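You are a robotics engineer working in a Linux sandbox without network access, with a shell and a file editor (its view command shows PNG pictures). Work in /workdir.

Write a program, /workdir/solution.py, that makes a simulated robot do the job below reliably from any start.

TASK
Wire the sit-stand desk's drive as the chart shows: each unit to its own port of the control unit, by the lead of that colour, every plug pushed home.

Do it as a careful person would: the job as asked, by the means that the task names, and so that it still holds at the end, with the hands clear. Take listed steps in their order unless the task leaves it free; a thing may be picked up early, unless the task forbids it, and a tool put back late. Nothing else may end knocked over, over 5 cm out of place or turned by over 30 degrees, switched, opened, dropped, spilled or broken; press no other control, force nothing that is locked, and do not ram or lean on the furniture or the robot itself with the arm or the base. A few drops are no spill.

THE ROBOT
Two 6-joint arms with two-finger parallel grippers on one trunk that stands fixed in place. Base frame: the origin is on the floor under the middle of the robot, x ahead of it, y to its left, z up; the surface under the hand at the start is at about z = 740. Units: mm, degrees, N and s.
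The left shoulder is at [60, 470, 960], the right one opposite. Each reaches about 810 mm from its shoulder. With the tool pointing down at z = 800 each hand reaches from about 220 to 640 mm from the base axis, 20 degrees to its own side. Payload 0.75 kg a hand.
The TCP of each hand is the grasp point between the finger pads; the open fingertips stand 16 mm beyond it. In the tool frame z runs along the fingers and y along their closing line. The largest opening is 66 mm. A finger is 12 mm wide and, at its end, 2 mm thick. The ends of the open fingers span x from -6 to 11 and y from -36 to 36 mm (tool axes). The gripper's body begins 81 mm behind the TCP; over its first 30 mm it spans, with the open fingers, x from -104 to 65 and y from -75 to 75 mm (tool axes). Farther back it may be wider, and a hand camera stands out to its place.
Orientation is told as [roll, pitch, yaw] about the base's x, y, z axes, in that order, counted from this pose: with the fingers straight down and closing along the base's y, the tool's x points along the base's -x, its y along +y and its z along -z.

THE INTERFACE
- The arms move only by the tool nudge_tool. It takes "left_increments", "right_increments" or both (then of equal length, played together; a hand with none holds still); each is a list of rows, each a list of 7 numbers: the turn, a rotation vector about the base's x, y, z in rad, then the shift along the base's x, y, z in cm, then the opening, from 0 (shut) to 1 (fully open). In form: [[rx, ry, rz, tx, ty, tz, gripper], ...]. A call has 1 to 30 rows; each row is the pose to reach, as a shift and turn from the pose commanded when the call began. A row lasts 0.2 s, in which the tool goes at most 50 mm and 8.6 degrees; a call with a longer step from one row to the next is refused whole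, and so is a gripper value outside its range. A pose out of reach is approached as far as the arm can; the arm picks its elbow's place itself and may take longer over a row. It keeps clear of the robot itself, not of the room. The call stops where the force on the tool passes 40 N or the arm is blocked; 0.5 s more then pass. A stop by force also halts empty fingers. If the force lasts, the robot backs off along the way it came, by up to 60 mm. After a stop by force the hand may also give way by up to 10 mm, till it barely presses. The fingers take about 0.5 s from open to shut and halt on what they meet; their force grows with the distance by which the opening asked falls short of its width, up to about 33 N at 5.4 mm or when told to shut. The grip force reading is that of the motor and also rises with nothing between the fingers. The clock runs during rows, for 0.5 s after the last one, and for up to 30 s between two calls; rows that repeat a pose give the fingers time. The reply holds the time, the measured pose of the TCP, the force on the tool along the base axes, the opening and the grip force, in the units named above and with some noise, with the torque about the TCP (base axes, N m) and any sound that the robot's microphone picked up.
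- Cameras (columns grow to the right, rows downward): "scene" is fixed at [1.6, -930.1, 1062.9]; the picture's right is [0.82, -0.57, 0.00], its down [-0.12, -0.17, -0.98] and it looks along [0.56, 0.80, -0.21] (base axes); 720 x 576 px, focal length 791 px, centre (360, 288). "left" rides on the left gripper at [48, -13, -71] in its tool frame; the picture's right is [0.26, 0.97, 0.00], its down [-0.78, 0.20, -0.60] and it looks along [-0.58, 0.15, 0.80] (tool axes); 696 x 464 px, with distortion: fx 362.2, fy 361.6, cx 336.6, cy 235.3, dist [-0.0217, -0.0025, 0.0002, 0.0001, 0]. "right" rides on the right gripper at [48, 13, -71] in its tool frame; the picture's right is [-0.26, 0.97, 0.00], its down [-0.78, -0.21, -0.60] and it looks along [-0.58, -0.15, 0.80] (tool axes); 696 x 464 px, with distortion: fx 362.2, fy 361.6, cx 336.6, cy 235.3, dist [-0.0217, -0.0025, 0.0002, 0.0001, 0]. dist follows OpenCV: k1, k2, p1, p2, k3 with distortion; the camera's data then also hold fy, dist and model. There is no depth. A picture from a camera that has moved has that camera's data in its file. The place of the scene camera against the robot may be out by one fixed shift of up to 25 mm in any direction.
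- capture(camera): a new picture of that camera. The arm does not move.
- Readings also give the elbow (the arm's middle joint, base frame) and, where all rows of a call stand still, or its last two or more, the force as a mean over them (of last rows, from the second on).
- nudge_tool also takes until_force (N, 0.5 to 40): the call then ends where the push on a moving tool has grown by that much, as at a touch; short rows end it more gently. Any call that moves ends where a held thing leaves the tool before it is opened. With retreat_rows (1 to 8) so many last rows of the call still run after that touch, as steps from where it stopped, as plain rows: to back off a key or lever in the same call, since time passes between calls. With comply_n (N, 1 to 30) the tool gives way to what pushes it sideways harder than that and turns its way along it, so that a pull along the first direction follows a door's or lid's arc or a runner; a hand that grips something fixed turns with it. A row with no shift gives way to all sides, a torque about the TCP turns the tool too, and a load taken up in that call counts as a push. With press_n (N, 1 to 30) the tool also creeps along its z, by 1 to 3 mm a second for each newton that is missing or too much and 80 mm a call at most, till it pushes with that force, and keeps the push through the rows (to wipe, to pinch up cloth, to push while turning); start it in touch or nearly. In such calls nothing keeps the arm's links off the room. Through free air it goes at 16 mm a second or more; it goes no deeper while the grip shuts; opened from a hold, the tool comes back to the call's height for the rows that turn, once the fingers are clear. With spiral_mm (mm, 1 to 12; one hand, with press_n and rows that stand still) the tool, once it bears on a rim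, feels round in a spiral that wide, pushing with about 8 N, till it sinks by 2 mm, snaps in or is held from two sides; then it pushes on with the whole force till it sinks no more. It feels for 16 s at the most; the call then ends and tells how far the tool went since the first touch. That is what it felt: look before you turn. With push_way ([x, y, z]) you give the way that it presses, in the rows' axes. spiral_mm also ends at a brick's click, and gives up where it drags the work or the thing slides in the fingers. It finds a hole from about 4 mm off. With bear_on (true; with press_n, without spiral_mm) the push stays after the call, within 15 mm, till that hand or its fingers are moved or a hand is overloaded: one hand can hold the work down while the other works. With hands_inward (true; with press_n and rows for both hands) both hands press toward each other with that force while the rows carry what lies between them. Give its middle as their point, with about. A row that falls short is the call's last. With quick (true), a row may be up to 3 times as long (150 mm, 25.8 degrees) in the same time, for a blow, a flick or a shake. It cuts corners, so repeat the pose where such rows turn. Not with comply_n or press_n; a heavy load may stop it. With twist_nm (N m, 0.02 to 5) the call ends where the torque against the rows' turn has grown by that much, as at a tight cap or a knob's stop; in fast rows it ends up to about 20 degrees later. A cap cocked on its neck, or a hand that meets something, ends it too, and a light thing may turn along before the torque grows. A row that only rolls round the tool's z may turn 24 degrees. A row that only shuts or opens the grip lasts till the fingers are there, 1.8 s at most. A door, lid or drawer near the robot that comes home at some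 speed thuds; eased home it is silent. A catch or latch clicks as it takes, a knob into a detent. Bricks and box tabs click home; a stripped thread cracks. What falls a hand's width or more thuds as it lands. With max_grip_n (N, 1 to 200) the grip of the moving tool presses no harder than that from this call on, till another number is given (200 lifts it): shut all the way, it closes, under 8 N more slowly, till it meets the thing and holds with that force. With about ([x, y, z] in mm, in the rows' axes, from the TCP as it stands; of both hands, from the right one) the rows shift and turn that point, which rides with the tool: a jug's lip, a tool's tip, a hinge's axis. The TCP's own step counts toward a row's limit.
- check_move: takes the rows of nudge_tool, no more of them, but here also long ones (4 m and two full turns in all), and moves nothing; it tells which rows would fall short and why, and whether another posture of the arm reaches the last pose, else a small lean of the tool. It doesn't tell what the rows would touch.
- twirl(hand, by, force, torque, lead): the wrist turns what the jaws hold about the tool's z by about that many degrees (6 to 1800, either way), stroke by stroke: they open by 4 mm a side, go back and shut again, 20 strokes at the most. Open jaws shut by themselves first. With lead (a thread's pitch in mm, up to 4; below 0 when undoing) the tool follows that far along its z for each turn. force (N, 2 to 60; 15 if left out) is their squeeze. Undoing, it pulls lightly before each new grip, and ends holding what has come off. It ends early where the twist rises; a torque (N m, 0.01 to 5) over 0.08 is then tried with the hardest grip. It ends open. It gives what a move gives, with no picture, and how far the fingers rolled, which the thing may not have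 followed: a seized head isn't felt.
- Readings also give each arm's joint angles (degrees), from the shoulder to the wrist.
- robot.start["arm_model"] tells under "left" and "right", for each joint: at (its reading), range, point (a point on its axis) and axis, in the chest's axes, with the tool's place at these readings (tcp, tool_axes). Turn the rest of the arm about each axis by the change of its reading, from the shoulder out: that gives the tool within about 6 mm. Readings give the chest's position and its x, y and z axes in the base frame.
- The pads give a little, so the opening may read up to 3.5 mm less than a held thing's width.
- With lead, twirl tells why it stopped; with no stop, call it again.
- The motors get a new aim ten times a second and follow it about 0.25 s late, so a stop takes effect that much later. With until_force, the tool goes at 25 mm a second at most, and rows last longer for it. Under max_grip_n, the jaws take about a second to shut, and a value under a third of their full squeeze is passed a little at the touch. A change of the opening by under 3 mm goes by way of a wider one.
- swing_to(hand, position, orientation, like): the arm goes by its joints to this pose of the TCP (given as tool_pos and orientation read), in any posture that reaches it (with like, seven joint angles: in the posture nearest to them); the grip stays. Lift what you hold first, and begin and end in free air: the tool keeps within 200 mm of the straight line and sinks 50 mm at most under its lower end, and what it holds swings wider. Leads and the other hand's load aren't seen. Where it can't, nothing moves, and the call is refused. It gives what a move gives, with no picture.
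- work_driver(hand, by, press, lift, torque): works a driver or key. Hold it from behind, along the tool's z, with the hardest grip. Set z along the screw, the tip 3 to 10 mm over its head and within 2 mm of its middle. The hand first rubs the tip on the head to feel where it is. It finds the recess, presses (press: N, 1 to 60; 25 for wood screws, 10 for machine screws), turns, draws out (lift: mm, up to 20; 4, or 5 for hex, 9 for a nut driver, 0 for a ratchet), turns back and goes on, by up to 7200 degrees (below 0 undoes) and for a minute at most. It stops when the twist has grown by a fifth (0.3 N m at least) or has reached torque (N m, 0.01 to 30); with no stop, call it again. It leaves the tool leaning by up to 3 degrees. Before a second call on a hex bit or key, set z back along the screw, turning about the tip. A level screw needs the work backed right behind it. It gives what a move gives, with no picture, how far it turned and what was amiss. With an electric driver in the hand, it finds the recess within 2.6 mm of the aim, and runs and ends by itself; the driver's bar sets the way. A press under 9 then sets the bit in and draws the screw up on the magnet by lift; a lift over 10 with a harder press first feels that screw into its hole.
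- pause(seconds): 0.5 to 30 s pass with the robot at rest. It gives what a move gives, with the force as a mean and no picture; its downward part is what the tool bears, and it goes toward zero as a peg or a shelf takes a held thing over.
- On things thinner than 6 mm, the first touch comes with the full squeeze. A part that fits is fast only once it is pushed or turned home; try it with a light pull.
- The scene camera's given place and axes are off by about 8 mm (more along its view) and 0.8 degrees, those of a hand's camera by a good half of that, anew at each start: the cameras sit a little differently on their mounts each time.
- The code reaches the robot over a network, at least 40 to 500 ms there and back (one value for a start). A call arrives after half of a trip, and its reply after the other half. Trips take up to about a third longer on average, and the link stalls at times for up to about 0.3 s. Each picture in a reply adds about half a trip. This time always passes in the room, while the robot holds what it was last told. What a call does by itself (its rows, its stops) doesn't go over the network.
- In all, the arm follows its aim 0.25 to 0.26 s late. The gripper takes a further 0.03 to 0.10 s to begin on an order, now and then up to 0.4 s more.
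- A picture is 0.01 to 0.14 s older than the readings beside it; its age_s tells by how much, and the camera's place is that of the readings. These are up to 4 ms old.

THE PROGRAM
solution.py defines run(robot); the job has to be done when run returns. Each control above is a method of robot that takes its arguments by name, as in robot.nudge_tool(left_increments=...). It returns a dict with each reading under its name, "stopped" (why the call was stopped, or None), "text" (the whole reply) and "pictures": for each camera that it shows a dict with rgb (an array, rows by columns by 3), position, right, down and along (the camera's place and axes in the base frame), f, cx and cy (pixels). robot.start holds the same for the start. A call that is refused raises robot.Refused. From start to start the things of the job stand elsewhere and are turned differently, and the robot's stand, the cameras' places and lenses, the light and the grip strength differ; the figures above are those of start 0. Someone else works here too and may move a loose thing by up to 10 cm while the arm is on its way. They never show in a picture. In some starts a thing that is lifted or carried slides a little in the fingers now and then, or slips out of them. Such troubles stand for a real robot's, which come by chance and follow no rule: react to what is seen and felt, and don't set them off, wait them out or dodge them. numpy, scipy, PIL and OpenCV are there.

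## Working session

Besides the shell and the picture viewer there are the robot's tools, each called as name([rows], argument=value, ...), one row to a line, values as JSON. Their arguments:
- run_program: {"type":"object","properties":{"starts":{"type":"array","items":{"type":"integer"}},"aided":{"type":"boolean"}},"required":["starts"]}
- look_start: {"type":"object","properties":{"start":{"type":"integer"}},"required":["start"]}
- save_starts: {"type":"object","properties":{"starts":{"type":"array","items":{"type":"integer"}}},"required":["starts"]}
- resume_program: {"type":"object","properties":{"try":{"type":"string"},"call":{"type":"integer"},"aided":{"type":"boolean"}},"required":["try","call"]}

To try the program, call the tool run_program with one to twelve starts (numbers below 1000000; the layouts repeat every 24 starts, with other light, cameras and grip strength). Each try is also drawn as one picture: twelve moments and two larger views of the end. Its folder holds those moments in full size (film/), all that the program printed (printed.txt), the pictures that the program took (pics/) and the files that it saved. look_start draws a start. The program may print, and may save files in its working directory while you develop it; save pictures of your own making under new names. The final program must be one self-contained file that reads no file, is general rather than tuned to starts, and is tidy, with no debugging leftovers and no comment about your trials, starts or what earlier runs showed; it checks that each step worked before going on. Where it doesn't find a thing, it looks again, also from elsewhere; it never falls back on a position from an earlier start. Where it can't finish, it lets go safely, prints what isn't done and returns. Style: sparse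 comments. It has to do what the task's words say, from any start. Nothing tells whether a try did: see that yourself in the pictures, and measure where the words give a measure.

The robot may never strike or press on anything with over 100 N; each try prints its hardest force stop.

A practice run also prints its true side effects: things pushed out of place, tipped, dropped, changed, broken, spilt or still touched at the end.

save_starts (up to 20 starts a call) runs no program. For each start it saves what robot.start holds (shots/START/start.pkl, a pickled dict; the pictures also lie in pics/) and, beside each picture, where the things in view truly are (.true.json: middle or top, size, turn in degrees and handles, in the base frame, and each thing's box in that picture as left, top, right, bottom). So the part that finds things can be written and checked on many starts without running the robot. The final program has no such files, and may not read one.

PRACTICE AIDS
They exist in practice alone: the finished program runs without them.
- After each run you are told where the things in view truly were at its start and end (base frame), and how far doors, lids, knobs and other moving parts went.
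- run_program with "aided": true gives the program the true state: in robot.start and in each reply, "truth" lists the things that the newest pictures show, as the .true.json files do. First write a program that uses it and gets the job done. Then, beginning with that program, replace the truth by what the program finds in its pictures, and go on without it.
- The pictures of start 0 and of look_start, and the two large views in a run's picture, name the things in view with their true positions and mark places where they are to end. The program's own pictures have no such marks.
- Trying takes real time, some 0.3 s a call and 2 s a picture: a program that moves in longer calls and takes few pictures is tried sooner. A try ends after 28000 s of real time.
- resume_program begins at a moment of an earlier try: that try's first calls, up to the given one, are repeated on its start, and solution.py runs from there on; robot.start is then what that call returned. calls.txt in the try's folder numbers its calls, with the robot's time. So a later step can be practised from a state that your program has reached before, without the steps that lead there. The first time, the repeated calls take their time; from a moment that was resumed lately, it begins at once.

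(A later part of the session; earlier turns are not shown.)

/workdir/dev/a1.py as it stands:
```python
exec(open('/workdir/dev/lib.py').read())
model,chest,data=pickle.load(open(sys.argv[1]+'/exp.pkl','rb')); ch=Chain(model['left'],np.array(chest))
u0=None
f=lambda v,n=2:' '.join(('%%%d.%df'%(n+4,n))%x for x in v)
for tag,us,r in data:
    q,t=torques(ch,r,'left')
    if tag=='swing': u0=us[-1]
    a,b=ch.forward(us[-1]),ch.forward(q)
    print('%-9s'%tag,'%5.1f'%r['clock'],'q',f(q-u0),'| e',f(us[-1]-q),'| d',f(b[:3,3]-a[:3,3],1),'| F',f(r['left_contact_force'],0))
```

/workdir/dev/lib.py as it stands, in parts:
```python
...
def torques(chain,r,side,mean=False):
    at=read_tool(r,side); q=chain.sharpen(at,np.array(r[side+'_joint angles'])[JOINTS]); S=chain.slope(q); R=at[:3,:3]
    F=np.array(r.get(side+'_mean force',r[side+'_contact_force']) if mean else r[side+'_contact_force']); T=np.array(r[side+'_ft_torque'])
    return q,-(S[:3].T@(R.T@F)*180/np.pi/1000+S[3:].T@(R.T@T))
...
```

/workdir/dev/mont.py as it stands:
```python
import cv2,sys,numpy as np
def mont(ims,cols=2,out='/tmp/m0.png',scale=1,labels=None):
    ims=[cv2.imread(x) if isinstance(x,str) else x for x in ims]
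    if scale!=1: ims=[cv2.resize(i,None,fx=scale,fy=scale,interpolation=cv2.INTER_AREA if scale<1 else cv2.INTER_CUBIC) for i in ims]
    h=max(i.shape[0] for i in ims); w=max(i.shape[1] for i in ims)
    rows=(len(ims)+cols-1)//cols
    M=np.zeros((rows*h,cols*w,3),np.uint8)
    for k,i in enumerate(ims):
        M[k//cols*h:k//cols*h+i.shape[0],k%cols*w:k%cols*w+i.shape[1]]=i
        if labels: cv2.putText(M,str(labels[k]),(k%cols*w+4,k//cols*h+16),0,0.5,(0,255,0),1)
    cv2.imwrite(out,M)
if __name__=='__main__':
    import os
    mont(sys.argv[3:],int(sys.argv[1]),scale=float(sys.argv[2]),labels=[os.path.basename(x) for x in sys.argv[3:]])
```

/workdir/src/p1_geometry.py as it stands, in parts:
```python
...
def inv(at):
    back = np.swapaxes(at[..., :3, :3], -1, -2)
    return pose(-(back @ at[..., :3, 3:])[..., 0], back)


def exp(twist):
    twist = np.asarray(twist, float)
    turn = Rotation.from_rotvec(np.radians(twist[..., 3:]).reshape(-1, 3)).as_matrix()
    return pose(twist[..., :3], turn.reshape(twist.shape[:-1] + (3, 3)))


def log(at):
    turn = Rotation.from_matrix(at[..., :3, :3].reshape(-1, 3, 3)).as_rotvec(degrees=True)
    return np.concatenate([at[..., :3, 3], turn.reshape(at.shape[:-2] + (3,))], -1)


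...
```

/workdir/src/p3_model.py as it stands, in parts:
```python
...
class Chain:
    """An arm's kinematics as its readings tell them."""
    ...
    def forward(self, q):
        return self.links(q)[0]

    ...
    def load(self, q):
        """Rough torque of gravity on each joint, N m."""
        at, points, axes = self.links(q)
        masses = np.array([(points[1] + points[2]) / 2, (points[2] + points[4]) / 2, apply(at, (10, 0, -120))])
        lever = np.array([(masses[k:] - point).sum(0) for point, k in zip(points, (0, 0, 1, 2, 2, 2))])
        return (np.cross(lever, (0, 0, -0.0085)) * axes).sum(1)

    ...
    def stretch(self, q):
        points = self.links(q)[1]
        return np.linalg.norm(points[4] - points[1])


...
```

```bash
cd /workdir && python3 dev/a1.py $(ls -d runs/* | tail -1) | cut -c1-16,62-200
```

```text
swing       1.5  e   0.04  -0.69  -0.40  -0.60  -0.70   0.32 | d  -4.4   4.0 -10.9 | F  -13   17    2
back        3.1  e   0.08  -2.49   0.17  -0.63  -0.41   0.34 | d  -4.3   5.7 -25.4 | F   13  -21   -6
up          4.6  e  -0.08  -0.51  -0.67  -0.29  -0.21   0.07 | d  -4.1   3.2  -9.7 | F  -12   17    1
s1_1        5.6  e  -0.16  -0.66  -0.44  -0.29  -0.32   0.02 | d  -4.5   2.4 -10.0 | F  -13   19    1
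s1_1        6.6  e  -0.20  -0.67  -0.37  -0.29  -0.38   0.00 | d  -4.8   2.0  -9.8 | F  -13   19    3
s1_1        7.5  e  -0.18  -0.61  -0.45  -0.28  -0.36   0.01 | d  -4.7   2.3  -9.6 | F  -13   19    1
s1_1        8.5  e  -0.17  -0.56  -0.50  -0.28  -0.35   0.02 | d  -4.7   2.4  -9.4 | F  -12   17    2
s1_1        9.4  e  -0.14  -0.58  -0.48  -0.28  -0.34   0.05 | d  -4.4   2.5  -9.5 | F  -12   18    1
s1_1       10.4  e  -0.08  -0.64  -0.49  -0.33  -0.18   0.10 | d  -3.9   2.5 -10.1 | F  -12   19    2
s1_1       11.4  e  -0.06  -0.63  -0.45  -0.34  -0.22   0.13 | d  -3.7   2.6  -9.9 | F  -14   19    1
s1_1       12.3  e  -0.03  -0.66  -0.37  -0.35  -0.27   0.19 | d  -3.4   2.7  -9.7 | F  -13   19    2
s1_1       13.3  e  -0.00  -0.70  -0.19  -0.37  -0.39   0.26 | d  -3.0   2.6  -9.2 | F  -14   19    0
s1_1       14.3  e  -0.04  -0.53  -0.52  -0.34  -0.25   0.16 | d  -3.6   2.9  -9.3 | F  -10   13    3
s1_1       15.3  e  -0.01  -0.64  -0.47  -0.33  -0.19   0.17 | d  -3.3   2.9 -10.1 | F  -14   19    2
s1_1       16.2  e  -0.09  -0.79  -0.18  -0.29  -0.43   0.12 | d  -3.7   2.4 -10.1 | F  -13   19    2
s1_1       17.2  e  -0.08  -0.80  -0.20  -0.28  -0.41   0.13 | d  -3.6   2.5 -10.3 | F  -14   20    1
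s1_1       18.2  e  -0.07  -0.85  -0.09  -0.29  -0.44   0.14 | d  -3.4   2.3 -10.3 | F  -14   20    2
s1_1       19.1  e  -0.06  -0.82  -0.13  -0.33  -0.35   0.17 | d  -3.4   2.1 -10.2 | F  -14   20    2
s1_1       20.1  e  -0.14  -0.65  -0.47  -0.30  -0.22   0.03 | d  -4.3   2.1 -10.2 | F  -13   18    2
s1_1       21.1  e  -0.17  -0.47  -0.83  -0.26  -0.06  -0.06 | d  -4.9   2.3 -10.2 | F  -12   16    2
s1_1       22.0  e  -0.16  -0.51  -0.71  -0.29  -0.12   0.08 | d  -4.7   2.2 -10.0 | F  -15   20    1
s1_1       23.0  e  -0.16  -0.60  -0.44  -0.31  -0.29   0.13 | d  -4.5   1.9  -9.6 | F  -14   20    2
s1_1       23.9  e  -0.09  -0.73  -0.20  -0.28  -0.43   0.22 | d  -3.7   2.2  -9.7 | F  -15   19    2
s1_1       24.9  e  -0.13  -0.47  -0.71  -0.29  -0.14   0.10 | d  -4.5   2.3  -9.7 | F  -14   19    1
s1_1       25.9  e  -0.16  -0.60  -0.53  -0.25  -0.30   0.08 | d  -4.6   2.3 -10.1 | F  -14   20    2
s1_1       26.9  e  -0.20  -0.73  -0.27  -0.25  -0.42   0.09 | d  -4.6   1.7 -10.0 | F  -15   19    1
s1_1       27.8  e  -0.19  -0.83  -0.07  -0.25  -0.50   0.12 | d  -4.4   1.5 -10.1 | F  -15   20    2
back       29.4  e  -0.03  -2.32  -0.01  -0.42  -0.33   0.21 | d  -4.8   5.3 -24.3 | F   12  -21   -7
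up         30.9  e  -0.12  -0.43  -1.02  -0.01   0.27  -0.08 | d  -3.8   3.0 -10.3 | F  -12   17    1
s2_1       31.9  e  -0.17  -0.53  -0.74  -0.03   0.10  -0.06 | d  -3.9   2.3  -9.9 | F  -13   19    1
s2_1       33.0  e  -0.08  -0.38  -1.00  -0.06   0.12  -0.01 | d  -3.7   3.4  -9.8 | F  -13   18    1
s2_1       34.0  e  -0.09  -0.47  -0.73  -0.14   0.02   0.08 | d  -3.5   2.7  -9.4 | F  -13   19    1
s2_1       34.9  e  -0.14  -0.39  -0.83  -0.13   0.02   0.02 | d  -4.1   2.5  -9.1 | F  -12   19    2
s2_1       35.9  e  -0.15  -0.41  -0.88  -0.12   0.09   0.08 | d  -4.2   2.4  -9.6 | F  -13   18    1
s2_1       36.8  e  -0.09  -0.34  -1.09  -0.09   0.23  -0.01 | d  -3.8   3.1 -10.0 | F  -12   17    1
s2_1       37.8  e  -0.18  -0.39  -0.98  -0.09   0.13  -0.08 | d  -4.5   2.4  -9.9 | F  -14   19    2
s2_1       38.8  e  -0.20  -0.55  -0.64  -0.10  -0.04  -0.03 | d  -4.3   1.8  -9.8 | F  -14   19    2
s2_1       40.0  e  -0.15  -0.36  -0.99  -0.09   0.13  -0.04 | d  -4.2   2.5  -9.7 | F  -11   17    2
s2_1       41.0  e  -0.20  -0.58  -0.77  -0.09   0.15   0.01 | d  -4.3   1.7 -10.8 | F  -14   20    1
s2_1       42.0  e  -0.19  -0.44  -1.04  -0.07   0.26  -0.03 | d  -4.5   2.1 -10.8 | F  -14   20    2
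s2_1       42.9  e  -0.29  -0.35  -1.08  -0.00   0.12  -0.13 | d  -5.3   1.8 -10.1 | F  -15   20    2
back       44.5  e  -0.06  -2.29   0.29  -0.49  -0.61   0.41 | d  -4.7   4.6 -22.6 | F   12  -21   -6
up         46.1  e  -0.09  -0.43  -0.74  -0.01  -0.05   0.04 | d  -3.3   3.1  -8.9 | F  -13   18    2
s2_4       47.6  e  -0.15  -0.55  -0.65  -0.05   0.03  -0.02 | d  -3.7   2.3  -9.7 | F  -13   18    1
s2_4       49.2  e  -0.21  -0.45  -0.81  -0.06  -0.03  -0.08 | d  -4.6   2.4  -9.6 | F  -13   18    2
s2_4       50.8  e  -0.21  -0.34  -1.09  -0.03   0.11  -0.15 | d  -4.9   2.8 -10.0 | F  -13   18    1
s2_4       52.4  e  -0.10  -0.39  -0.88  -0.12   0.10   0.04 | d  -3.7   2.8  -9.4 | F  -12   19    1
s2_4       53.9  e  -0.14  -0.20  -1.26  -0.08   0.23  -0.07 | d  -4.5   3.1  -9.4 | F  -14   18    1
s2_4       55.5  e  -0.09  -0.44  -0.83  -0.11   0.09   0.04 | d  -3.6   2.7  -9.7 | F  -13   20    1
s2_4       57.0  e  -0.16  -0.68  -0.56  -0.05  -0.05  -0.03 | d  -3.8   2.2 -10.7 | F  -14   19    1
s2_4       58.6  e  -0.21  -0.41  -1.09  -0.06   0.24  -0.15 | d  -4.8   2.3 -10.7 | F  -14   20    1
s2_4       60.1  e  -0.23  -0.46  -0.96  -0.07   0.16  -0.14 | d  -4.8   2.0 -10.6 | F  -14   20    2
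s2_4       61.7  e  -0.29  -0.60  -0.62  -0.08  -0.02  -0.13 | d  -4.9   1.1 -10.2 | F  -15   20    1
s2_4       63.3  e  -0.24  -0.42  -1.02  -0.07   0.21  -0.07 | d  -4.9   1.8 -10.5 | F  -13   17    2
s2_4       64.8  e  -0.16  -0.43  -0.84  -0.08   0.04  -0.03 | d  -4.1   2.2  -9.7 | F  -15   20    0
back       66.4  e   0.10  -2.37   0.03  -0.43  -0.26   0.34 | d  -3.6   5.9 -24.6 | F   12  -21   -6
up         68.0  e  -0.16  -0.26  -1.18  -0.01   0.29  -0.03 | d  -4.3   2.9  -9.4 | F  -12   17    2
s2_12      71.1  e  -0.23  -0.51  -0.84  -0.00   0.16  -0.16 | d  -4.5   2.0 -10.2 | F  -12   18    2
s2_12      74.3  e  -0.24  -0.58  -0.62  -0.07  -0.13  -0.09 | d  -4.7   2.0  -9.9 | F  -12   18    2
s2_12      77.5  e  -0.19  -0.48  -0.81  -0.05  -0.01  -0.08 | d  -4.4   2.5  -9.9 | F   -7   10    3
s2_12      80.7  e  -0.19  -0.51  -0.65  -0.13  -0.06  -0.00 | d  -4.3   2.0  -9.4 | F  -13   18    2
s2_12      83.9  e  -0.15  -0.49  -0.70  -0.12  -0.01   0.02 | d  -4.0   2.2  -9.5 | F  -14   20    1
s2_12      87.1  e  -0.15  -0.52  -0.70  -0.11   0.01  -0.00 | d  -4.0   2.2  -9.8 | F  -10   13    1
s2_12      90.3  e  -0.04  -0.58  -0.65  -0.12   0.05   0.11 | d  -3.0   2.8 -10.2 | F  -14   19    2
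s2_12      93.5  e  -0.20  -0.50  -0.79  -0.09   0.04  -0.08 | d  -4.5   2.0 -10.1 | F  -13   17    1
s2_12      96.7  e  -0.19  -0.43  -0.94  -0.03   0.04  -0.10 | d  -4.5   2.5 -10.1 | F  -11   16    0
s2_12      99.9  e  -0.16  -0.48  -0.81  -0.11   0.11   0.06 | d  -4.1   2.0 -10.0 | F  -11   15    0
s2_12     103.1  e  -0.25  -0.43  -0.92  -0.08   0.13  -0.05 | d  -4.9   1.6 -10.1 | F  -14   19    2
s2_12     106.3  e  -0.17  -0.61  -0.56  -0.10  -0.06  -0.00 | d  -4.0   1.8 -10.1 | F  -14   20    2
back      107.9  e  -0.05  -2.38   0.30  -0.47  -0.53   0.39 | d  -4.6   4.6 -23.4 | F   13  -21   -6
up        109.4  e  -0.19  -0.62  -0.41  -0.02  -0.22  -0.01 | d  -3.8   2.1  -9.1 | F  -13   18    2
s4_1      110.4  e  -0.20  -0.58  -0.50  -0.09  -0.21  -0.00 | d  -4.2   2.1  -9.3 | F  -11   17    2
s4_1      111.4  e  -0.09  -0.42  -0.79  -0.13   0.02   0.08 | d  -3.6   2.8  -9.2 | F  -13   19    1
s4_1      112.4  e  -0.12  -0.61  -0.55  -0.12  -0.03   0.05 | d  -3.6   2.2 -10.0 | F  -14   19    2
s4_1      113.3  e  -0.19  -0.40  -0.99  -0.08   0.16  -0.10 | d  -4.5   2.3 -10.1 | F  -14   20    2
s4_1      114.3  e  -0.15  -0.53  -0.70  -0.10   0.01   0.01 | d  -3.9   2.1  -9.9 | F  -14   20    1
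s4_1      115.2  e  -0.12  -0.52  -0.69  -0.10  -0.01   0.03 | d  -3.7   2.3  -9.9 | F  -14   21    1
back      116.7  e  -0.02  -2.43   0.20  -0.45  -0.39   0.37 | d  -4.4   4.9 -24.3 | F   13  -20   -5
up        118.3  e  -0.20  -0.43  -0.66  -0.01  -0.15  -0.04 | d  -4.1   2.4  -8.5 | F  -12   18    2
s4_1      119.3  e  -0.20  -0.45  -0.77  -0.06  -0.07  -0.07 | d  -4.5   2.4  -9.4 | F  -13   19    1
s4_1      120.3  e  -0.16  -0.49  -0.85  -0.10   0.12  -0.05 | d  -4.2   2.4 -10.2 | F  -13   19    1
s4_1      121.3  e  -0.14  -0.59  -0.61  -0.11   0.02   0.02 | d  -3.7   2.1 -10.0 | F  -14   20    2
s4_1      122.3  e  -0.16  -0.34  -1.12  -0.07   0.21  -0.10 | d  -4.5   2.7 -10.2 | F  -14   18    2
s4_1      123.2  e  -0.23  -0.39  -0.97  -0.06   0.11  -0.13 | d  -4.8   2.0  -9.9 | F  -14   20    1
s4_1      124.2  e  -0.19  -0.47  -0.79  -0.02  -0.05  -0.08 | d  -4.3   2.2  -9.8 | F  -15   20    1
back      125.7  e  -0.04  -2.21  -0.61  -0.28   0.23  -0.02 | d  -5.2   6.1 -26.1 | F   12  -22   -5
up        127.3  e  -0.12  -0.46  -0.94  -0.03   0.23  -0.05 | d  -3.7   2.9 -10.2 | F  -12   18    1
s4_8      129.8  e  -0.20  -0.50  -0.75  -0.07  -0.05  -0.07 | d  -4.5   2.4  -9.8 | F   -8   11    2
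s4_8      132.2  e  -0.22  -0.43  -0.83  -0.10   0.02  -0.07 | d  -4.7   2.1  -9.5 | F  -13   18    2
s4_8      134.5  e  -0.19  -0.47  -0.84  -0.09   0.08  -0.06 | d  -4.4   2.2 -10.0 | F  -11   16    2
s4_8      136.9  e  -0.18  -0.59  -0.46  -0.13  -0.19   0.03 | d  -4.1   1.8  -9.3 | F  -14   20    2
s4_8      139.3  e  -0.18  -0.50  -0.75  -0.11   0.05   0.06 | d  -4.2   1.9  -9.9 | F  -14   20    1
s4_8      141.7  e  -0.23  -0.61  -0.67  -0.08   0.07  -0.01 | d  -4.5   1.4 -10.7 | F  -14   20    2
back      143.2  e   0.01  -2.26  -0.26  -0.40  -0.11   0.27 | d  -4.7   5.9 -25.0 | F   12  -20   -6
up        144.8  e  -0.17  -0.33  -1.12  -0.00   0.26  -0.13 | d  -4.3   2.9  -9.8 | F  -12   17    2
s4_8      147.2  e  -0.13  -0.45  -0.88  -0.07   0.04  -0.02 | d  -4.0   3.0  -9.9 | F  -13   18    2
s4_8      149.6  e  -0.17  -0.40  -0.86  -0.11   0.06  -0.03 | d  -4.3   2.3  -9.3 | F  -14   19    1
s4_8      152.0  e  -0.10  -0.74  -0.34  -0.15  -0.10   0.11 | d  -3.2   2.0 -10.2 | F  -14   19    2
s4_8      154.4  e  -0.17  -0.43  -0.86  -0.09   0.06  -0.04 | d  -4.3   2.3  -9.8 | F  -14   19    2
s4_8      156.8  e  -0.17  -0.29  -1.10  -0.09   0.18   0.02 | d  -4.5   2.4  -9.6 | F  -15   20    2
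s4_8      159.2  e  -0.20  -0.53  -0.89  -0.07   0.18  -0.02 | d  -4.5   1.9 -11.0 | F  -15   20    1
swing     160.7  e  -0.17  -2.25   0.15   0.05  -0.28   0.01 | d  -4.6   3.3 -20.8 | F   12  -14   -6
back      162.3  e   0.09  -1.88   0.15  -0.38  -0.48   0.47 | d  -3.2   4.5 -16.3 | F   10  -13   -5
up        163.9  e  -0.23  -0.32  -0.95   0.05   0.13  -0.21 | d  -5.1   3.1  -7.8 | F   -9   11    1
s1_1      164.9  e  -0.29  -0.41  -0.84   0.04   0.11  -0.15 | d  -5.3   2.4  -8.1 | F  -10   12    2
s1_1      165.8  e  -0.18  -0.34  -0.96  -0.04   0.11  -0.11 | d  -5.1   3.4  -8.1 | F   -9   12    2
s1_1      166.8  e  -0.12  -0.31  -0.94  -0.04   0.20  -0.04 | d  -4.4   3.4  -7.7 | F  -10   11    1
s1_1      167.8  e  -0.19  -0.39  -0.69  -0.06   0.05   0.03 | d  -4.4   2.4  -7.3 | F   -9   11    2
s1_1      168.8  e  -0.18  -0.43  -0.77  -0.07   0.00  -0.07 | d  -4.8   2.9  -8.0 | F  -10   12    1
s1_1      169.7  e  -0.24  -0.32  -0.91  -0.11   0.09  -0.12 | d  -5.5   2.6  -7.7 | F  -10   11    1
s1_1      170.7  e  -0.21  -0.38  -0.72  -0.14   0.01   0.05 | d  -4.9   2.3  -7.4 | F  -10   12    2
s1_1      171.7  e  -0.22  -0.30  -0.90  -0.13   0.10   0.02 | d  -5.3   2.6  -7.5 | F  -10   12    1
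s1_1      172.6  e  -0.18  -0.21  -1.03  -0.12   0.16   0.04 | d  -5.3   3.1  -7.4 | F  -11   11    1
s1_1      173.6  e  -0.15  -0.28  -0.86  -0.14   0.06   0.09 | d  -4.8   2.9  -7.2 | F  -10   13    2
s1_1      174.5  e  -0.18  -0.33  -0.96  -0.05   0.12  -0.00 | d  -5.1   3.2  -8.1 | F  -10   11    2
s1_1      175.5  e  -0.18  -0.37  -0.80  -0.04   0.13   0.01 | d  -4.5   2.5  -7.6 | F  -10   11    2
s1_1      176.5  e  -0.19  -0.24  -0.94  -0.03   0.13  -0.01 | d  -4.9   2.8  -7.1 | F  -11   11    1
s1_1      177.5  e  -0.14  -0.36  -0.64  -0.15  -0.07   0.15 | d  -4.3   2.5  -6.9 | F  -10   12    2
s1_1      178.4  e  -0.16  -0.38  -0.74  -0.06  -0.06  -0.04 | d  -4.6   2.9  -7.6 | F  -10   11    1
s1_1      179.4  e  -0.16  -0.28  -1.02  -0.03   0.10  -0.10 | d  -5.1   3.5  -8.0 | F   -8    9    3
s1_1      180.3  e  -0.08  -0.27  -1.00  -0.10   0.17   0.03 | d  -4.5   3.6  -7.8 | F  -10   12    1
s1_1      181.3  e  -0.16  -0.42  -0.71  -0.11   0.02  -0.01 | d  -4.5   2.5  -7.8 | F  -11   11    2
s1_1      182.3  e  -0.15  -0.35  -0.83  -0.10   0.08  -0.03 | d  -4.7   2.8  -7.8 | F  -10   12    1
s1_1      183.3  e  -0.15  -0.29  -0.94  -0.09   0.12  -0.04 | d  -4.9   3.0  -7.7 | F  -10   12    2
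s1_1      184.2  e  -0.12  -0.22  -1.06  -0.10   0.19   0.08 | d  -4.9   3.4  -7.7 | F  -10   12    2
s1_1      185.2  e  -0.19  -0.29  -0.93  -0.04   0.04  -0.00 | d  -5.1   3.0  -7.7 | F  -12   12    2
s1_1      186.2  e  -0.18  -0.46  -0.73  -0.04   0.02   0.01 | d  -4.6   2.6  -8.3 | F  -11   12    2
s1_1      187.1  e  -0.19  -0.34  -0.93  -0.02   0.10  -0.03 | d  -5.1   2.9  -8.2 | F  -11   11    2
back      188.7  e  -0.05  -2.04   0.05  -0.31  -0.25   0.23 | d  -4.2   3.9 -18.1 | F   10  -14   -5
up        190.2  e  -0.22  -0.30  -0.81   0.01  -0.03  -0.15 | d  -4.9   2.9  -7.0 | F   -9   12    2
s2_1      191.2  e  -0.16  -0.41  -0.67  -0.06   0.02  -0.04 | d  -4.2   2.6  -7.3 | F  -10   11    2
s2_1      192.2  e  -0.14  -0.44  -0.71  -0.05   0.11   0.06 | d  -4.1   2.7  -7.8 | F  -10   11    2
s2_1      193.1  e  -0.06  -0.42  -0.73  -0.15   0.09   0.19 | d  -3.9   3.1  -7.8 | F  -10   12    2
s2_1      194.1  e  -0.16  -0.32  -0.85  -0.14   0.09   0.09 | d  -4.8   2.8  -7.5 | F  -10   12    2
s2_1      195.1  e  -0.15  -0.38  -0.88  -0.11   0.18   0.06 | d  -4.7   2.9  -8.2 | F   -9   11    1
s2_1      196.0  e  -0.14  -0.28  -0.96  -0.03   0.21   0.03 | d  -4.5   3.1  -7.6 | F  -11   12    1
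s2_1      197.0  e  -0.18  -0.38  -0.85  -0.02   0.19  -0.02 | d  -4.6   2.6  -8.0 | F  -10   12    1
s2_1      198.0  e  -0.12  -0.17  -1.13  -0.09   0.20  -0.02 | d  -5.0   3.7  -7.5 | F   -9   11    2
s2_1      198.9  e  -0.17  -0.20  -1.17  -0.07   0.25  -0.10 | d  -5.4   3.4  -8.0 | F  -10   12    1
s2_1      199.9  e  -0.19  -0.15  -1.22  -0.06   0.24  -0.13 | d  -5.7   3.4  -7.8 | F  -10   12    1
s2_1      200.9  e  -0.22  -0.36  -0.86  -0.02   0.01  -0.14 | d  -5.2   2.7  -8.0 | F  -10   13    1
s2_1      201.8  e  -0.15  -0.27  -1.09  -0.01   0.19  -0.01 | d  -5.1   3.5  -8.3 | F  -10   12    1
back      203.4  e   0.15  -2.10   0.24  -0.36  -0.34   0.49 | d  -2.5   4.4 -17.7 | F   10  -14   -6
up        204.9  e  -0.11  -0.10  -1.23  -0.02   0.28  -0.07 | d  -4.9   4.2  -7.2 | F  -10   12    2
s2_4      206.5  e  -0.12  -0.40  -0.84   0.03   0.11  -0.09 | d  -4.2   3.4  -8.0 | F   -7    7    2
s2_4      208.1  e  -0.11  -0.34  -0.90  -0.03   0.18  -0.04 | d  -4.3   3.3  -7.8 | F  -10   12    2
s2_4      209.6  e  -0.07  -0.38  -0.79  -0.15   0.10   0.17 | d  -4.1   3.2  -7.7 | F  -10   12    1
s2_4      211.2  e  -0.12  -0.40  -0.71  -0.15   0.03   0.14 | d  -4.3   2.7  -7.5 | F  -10   12    1
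s2_4      212.8  e  -0.16  -0.48  -0.72  -0.13   0.12   0.07 | d  -4.5   2.4  -8.3 | F   -9   12    1
s2_4      214.3  e  -0.09  -0.36  -0.83  -0.04   0.17   0.09 | d  -4.0   3.1  -7.7 | F  -10   12    2
s2_4      215.9  e  -0.18  -0.32  -0.98  -0.10   0.20   0.02 | d  -5.1   2.9  -8.1 | F  -10   12    1
s2_4      217.5  e  -0.22  -0.39  -0.86  -0.09   0.13  -0.11 | d  -5.2   2.4  -8.2 | F  -10   12    2
s2_4      219.0  e  -0.19  -0.36  -0.85  -0.09   0.09  -0.08 | d  -5.0   2.6  -7.9 | F  -10   11    2
s2_4      220.6  e  -0.16  -0.48  -0.65  -0.11   0.01  -0.01 | d  -4.4   2.3  -8.0 | F  -11   12    1
s2_4      222.2  e  -0.16  -0.31  -1.00  -0.03   0.13   0.00 | d  -5.0   3.3  -8.2 | F  -11   11    1
s2_4      223.7  e  -0.09  -0.29  -1.01  -0.12   0.08   0.12 | d  -4.9   3.7  -8.2 | F  -10   11    0
back      225.3  e   0.18  -1.90  -0.33  -0.29   0.02   0.40 | d  -3.3   6.0 -18.6 | F   10  -14   -5
up        226.9  e  -0.17  -0.13  -1.32   0.01   0.39  -0.16 | d  -5.4   4.0  -7.9 | F  -10   11    3
s2_12     230.0  e  -0.11  -0.32  -0.83  -0.05   0.10  -0.01 | d  -4.2   3.2  -7.3 | F   -9   12    1
s2_12     233.2  e  -0.17  -0.26  -0.94  -0.03   0.14  -0.09 | d  -4.8   3.1  -7.3 | F  -10   12    2
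s2_12     236.4  e  -0.10  -0.48  -0.65  -0.15   0.07   0.15 | d  -4.0   2.7  -8.0 | F   -9   12    3
s2_12     239.6  e  -0.21  -0.31  -0.95  -0.11   0.16  -0.00 | d  -5.3   2.7  -7.8 | F  -10   11    1
s2_12     242.8  e  -0.17  -0.40  -0.79  -0.12   0.10   0.06 | d  -4.7   2.6  -7.9 | F  -10   12    2
s2_12     246.0  e  -0.22  -0.23  -0.96  -0.03   0.14  -0.03 | d  -5.1   2.7  -7.1 | F  -10   12    2
s2_12     249.2  e  -0.22  -0.32  -0.85  -0.01   0.11  -0.13 | d  -4.9   2.5  -7.5 | F   -9   12    2
s2_12     252.4  e  -0.11  -0.31  -0.87  -0.11   0.09   0.02 | d  -4.5   3.1  -7.5 | F  -10   11    2
s2_12     255.6  e  -0.02  -0.42  -0.76  -0.12   0.09   0.11 | d  -3.7   3.4  -8.0 | F  -11   12    1
s2_12     258.7  e  -0.11  -0.32  -0.86  -0.11   0.07   0.02 | d  -4.5   3.1  -7.6 | F  -11   12    2
s2_12     261.9  e  -0.18  -0.31  -1.02  -0.01   0.12  -0.13 | d  -5.2   3.3  -8.3 | F   -9   10    2
s2_12     265.1  e  -0.20  -0.30  -0.88  -0.04   0.01  -0.01 | d  -5.1   2.8  -7.6 | F   -9   11    1
back      266.6  e   0.06  -2.01  -0.10  -0.30  -0.14   0.22 | d  -3.7   4.9 -18.5 | F   10  -14   -6
up        268.2  e  -0.01  -0.26  -0.93  -0.00   0.09   0.05 | d  -3.7   4.3  -7.2 | F   -9   12    3
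s4_1      269.2  e  -0.15  -0.28  -0.99  -0.02   0.21  -0.09 | d  -4.7   3.3  -7.7 | F   -9   12    2
s4_1      270.1  e  -0.14  -0.35  -0.75  -0.15   0.03   0.11 | d  -4.5   2.7  -7.3 | F  -10   11    2
s4_1      271.1  e  -0.22  -0.26  -1.07  -0.00   0.28  -0.08 | d  -5.3   2.9  -8.0 | F  -10   12    2
s4_1      272.0  e  -0.23  -0.31  -0.94  -0.08   0.13  -0.13 | d  -5.4   2.6  -7.9 | F  -10   12    2
s4_1      273.2  e  -0.13  -0.28  -1.06  -0.08   0.22  -0.04 | d  -4.9   3.4  -8.2 | F  -10   11    2
s4_1      274.2  e  -0.15  -0.40  -0.83  -0.02   0.04  -0.07 | d  -4.6   3.0  -8.2 | F  -10   11    2
back      275.7  e   0.21  -2.18   0.19  -0.34  -0.21   0.50 | d  -2.1   4.8 -18.6 | F   10  -14   -5
up        277.3  e  -0.02  -0.36  -0.83  -0.00   0.09   0.05 | d  -3.5   4.0  -7.6 | F  -10   11    2
s4_1      278.3  e  -0.12  -0.30  -0.98  -0.02   0.23  -0.06 | d  -4.5   3.4  -7.8 | F  -10   12    2
s4_1      279.3  e  -0.16  -0.46  -0.83  -0.11   0.20   0.05 | d  -4.7   2.7  -8.6 | F  -10   11    2
s4_1      280.3  e  -0.20  -0.43  -0.77  -0.03   0.15  -0.02 | d  -4.6   2.3  -8.0 | F  -10   12    1
s4_1      281.3  e  -0.12  -0.31  -0.91  -0.10   0.11  -0.00 | d  -4.6   3.2  -7.7 | F  -10   12    1
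s4_1      282.3  e  -0.10  -0.39  -0.74  -0.11   0.03   0.03 | d  -4.2   2.9  -7.7 | F  -11   12    1
s4_1      283.2  e  -0.14  -0.47  -0.55  -0.06  -0.16  -0.00 | d  -4.1   2.5  -7.5 | F  -10   11    1
back      284.8  e   0.04  -1.83  -0.24  -0.30  -0.19   0.20 | d  -4.2   5.2 -17.6 | F   10  -13   -5
up        286.3  e  -0.16  -0.30  -0.89   0.02   0.05  -0.10 | d  -4.6   3.4  -7.3 | F   -9   11    2
s4_8      288.7  e  -0.14  -0.36  -0.85  -0.04   0.15  -0.06 | d  -4.4   3.0  -7.7 | F  -10   11    1
s4_8      291.1  e  -0.14  -0.39  -0.96  -0.10   0.26   0.05 | d  -4.8   3.1  -8.6 | F  -10   11    2
s4_8      293.5  e  -0.29  -0.26  -1.04   0.01   0.24  -0.16 | d  -5.7   2.4  -7.8 | F  -10   12    1
s4_8      295.9  e  -0.14  -0.33  -0.94  -0.10   0.17   0.06 | d  -4.8   3.0  -8.0 | F  -10   12    2
s4_8      298.2  e  -0.12  -0.28  -0.97  -0.03   0.07  -0.05 | d  -4.7   3.6  -7.8 | F  -10   11    1
s4_8      300.6  e  -0.19  -0.46  -0.71  -0.04  -0.01   0.00 | d  -4.7   2.5  -8.2 | F  -10   12    2
back      302.2  e   0.11  -2.31   0.47  -0.36  -0.40   0.36 | d  -2.3   3.7 -18.5 | F   10  -13   -5
up        303.8  e  -0.06  -0.29  -0.80  -0.02  -0.02   0.03 | d  -3.8   3.8  -6.9 | F   -9   11    2
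s4_8      306.1  e  -0.21  -0.27  -0.85  -0.04   0.05  -0.10 | d  -4.9   2.7  -6.9 | F  -10   11    2
s4_8      308.6  e  -0.17  -0.32  -0.86  -0.13   0.09   0.07 | d  -4.9   2.8  -7.5 | F  -10   12    1
s4_8      310.9  e  -0.26  -0.34  -0.87  -0.02   0.16  -0.09 | d  -5.2   2.2  -7.7 | F  -10   12    1
s4_8      313.3  e  -0.14  -0.41  -0.70  -0.12   0.00   0.01 | d  -4.4   2.6  -7.6 | F  -11   12    1
s4_8      315.7  e  -0.15  -0.38  -0.79  -0.10   0.05  -0.03 | d  -4.6   2.7  -7.8 | F   -9    9    1
s4_8      318.1  e  -0.14  -0.43  -0.84  -0.04   0.09   0.03 | d  -4.6   3.0  -8.5 | F  -10   12    2
```

```bash
cd /workdir && cat > dev/a2.py <<'EOF'
exec(open('/workdir/dev/lib.py').read())
model,chest,data=pickle.load(open('runs/010_start0/exp.pkl','rb')); ch=Chain(model['left'],np.array(chest))
half=len(data)//2
for part in (data[:half],data[half:]):
    up=[];back=[];tw=[];L=[]
    for tag,us,r in part[27:]:
        q,t=torques(ch,r,'left')
        (back if tag=='back' else up).append(np.r_[us[-1]-q,ch.load(q)])
        if tag!='back': tw.append(log(inv(ch.forward(us[-1]))@ch.forward(q)))
    print('up',np.mean(up,0),'\nback',np.mean(back,0),'\nsd',np.std(tw,0),ch.stretch(q)); print(np.corrcoef(np.array(tw).T))
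LOG,M=pickle.load(open('runs/007_start2/log.pkl','rb'))
for n,k,r in LOG[-6:]:
    if n!='capture': print(n,{a:(b[-1] if isinstance(b,list) else b) for a,b in k.items()},r['left_tool_pos'],r['left_contact_force'],r['stopped'])
EOF
python3 dev/a2.py; ls runs/006_start2/pics | tail -4
```

```text
up [-0.17 -0.47 -0.82 -0.08  0.06 -0.03  0.    9.84  3.81  0.14  0.07  0.  ] 
back [-0.01 -2.32 -0.01 -0.42 -0.29  0.28  0.    9.4   3.63  0.14  0.04  0.  ] 
sd [0.49 0.43 0.42 0.04 0.03 0.03] 584.6642287527333
[[ 1.   -0.49  0.22  0.08  0.33  0.4 ]
 [-0.49  1.   -0.18 -0.32 -0.29 -0.35]
 [ 0.22 -0.18  1.    0.29  0.2   0.21]
 [ 0.08 -0.32  0.29  1.    0.13  0.44]
 [ 0.33 -0.29  0.2   0.13  1.    0.09]
 [ 0.4  -0.35  0.21  0.44  0.09  1.  ]]
up [-0.15 -0.34 -0.88 -0.06  0.12 -0.01  0.    8.54  3.46  0.06  0.04  0.  ] 
back [ 0.1  -2.05  0.04 -0.32 -0.22  0.34  0.    8.09  3.27  0.06  0.02  0.  ] 
sd [0.49 0.46 0.36 0.04 0.05 0.05] 517.9443519209321
[[ 1.   -0.21  0.09  0.14  0.25  0.16]
 [-0.21  1.   -0.09 -0.44 -0.1  -0.35]
 [ 0.09 -0.09  1.   -0.02  0.45  0.3 ]
 [ 0.14 -0.44 -0.02  1.   -0.09  0.37]
 [ 0.25 -0.1   0.45 -0.09  1.    0.14]
 [ 0.16 -0.35  0.3   0.37  0.14  1.  ]]
176_right.json
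176_right.png
179_right.json
179_right.pngTraceback (most recent call last):
  File "/workdir/dev/a2.py", line 11, in <module>
    LOG,M=pickle.load(open('runs/007_start2/log.pkl','rb'))
                      ~~~~^^^^^^^^^^^^^^^^^^^^^^^^^^^^^^^^
FileNotFoundError: [Errno 2] No such file or directory: 'runs/007_start2/log.pkl'
```

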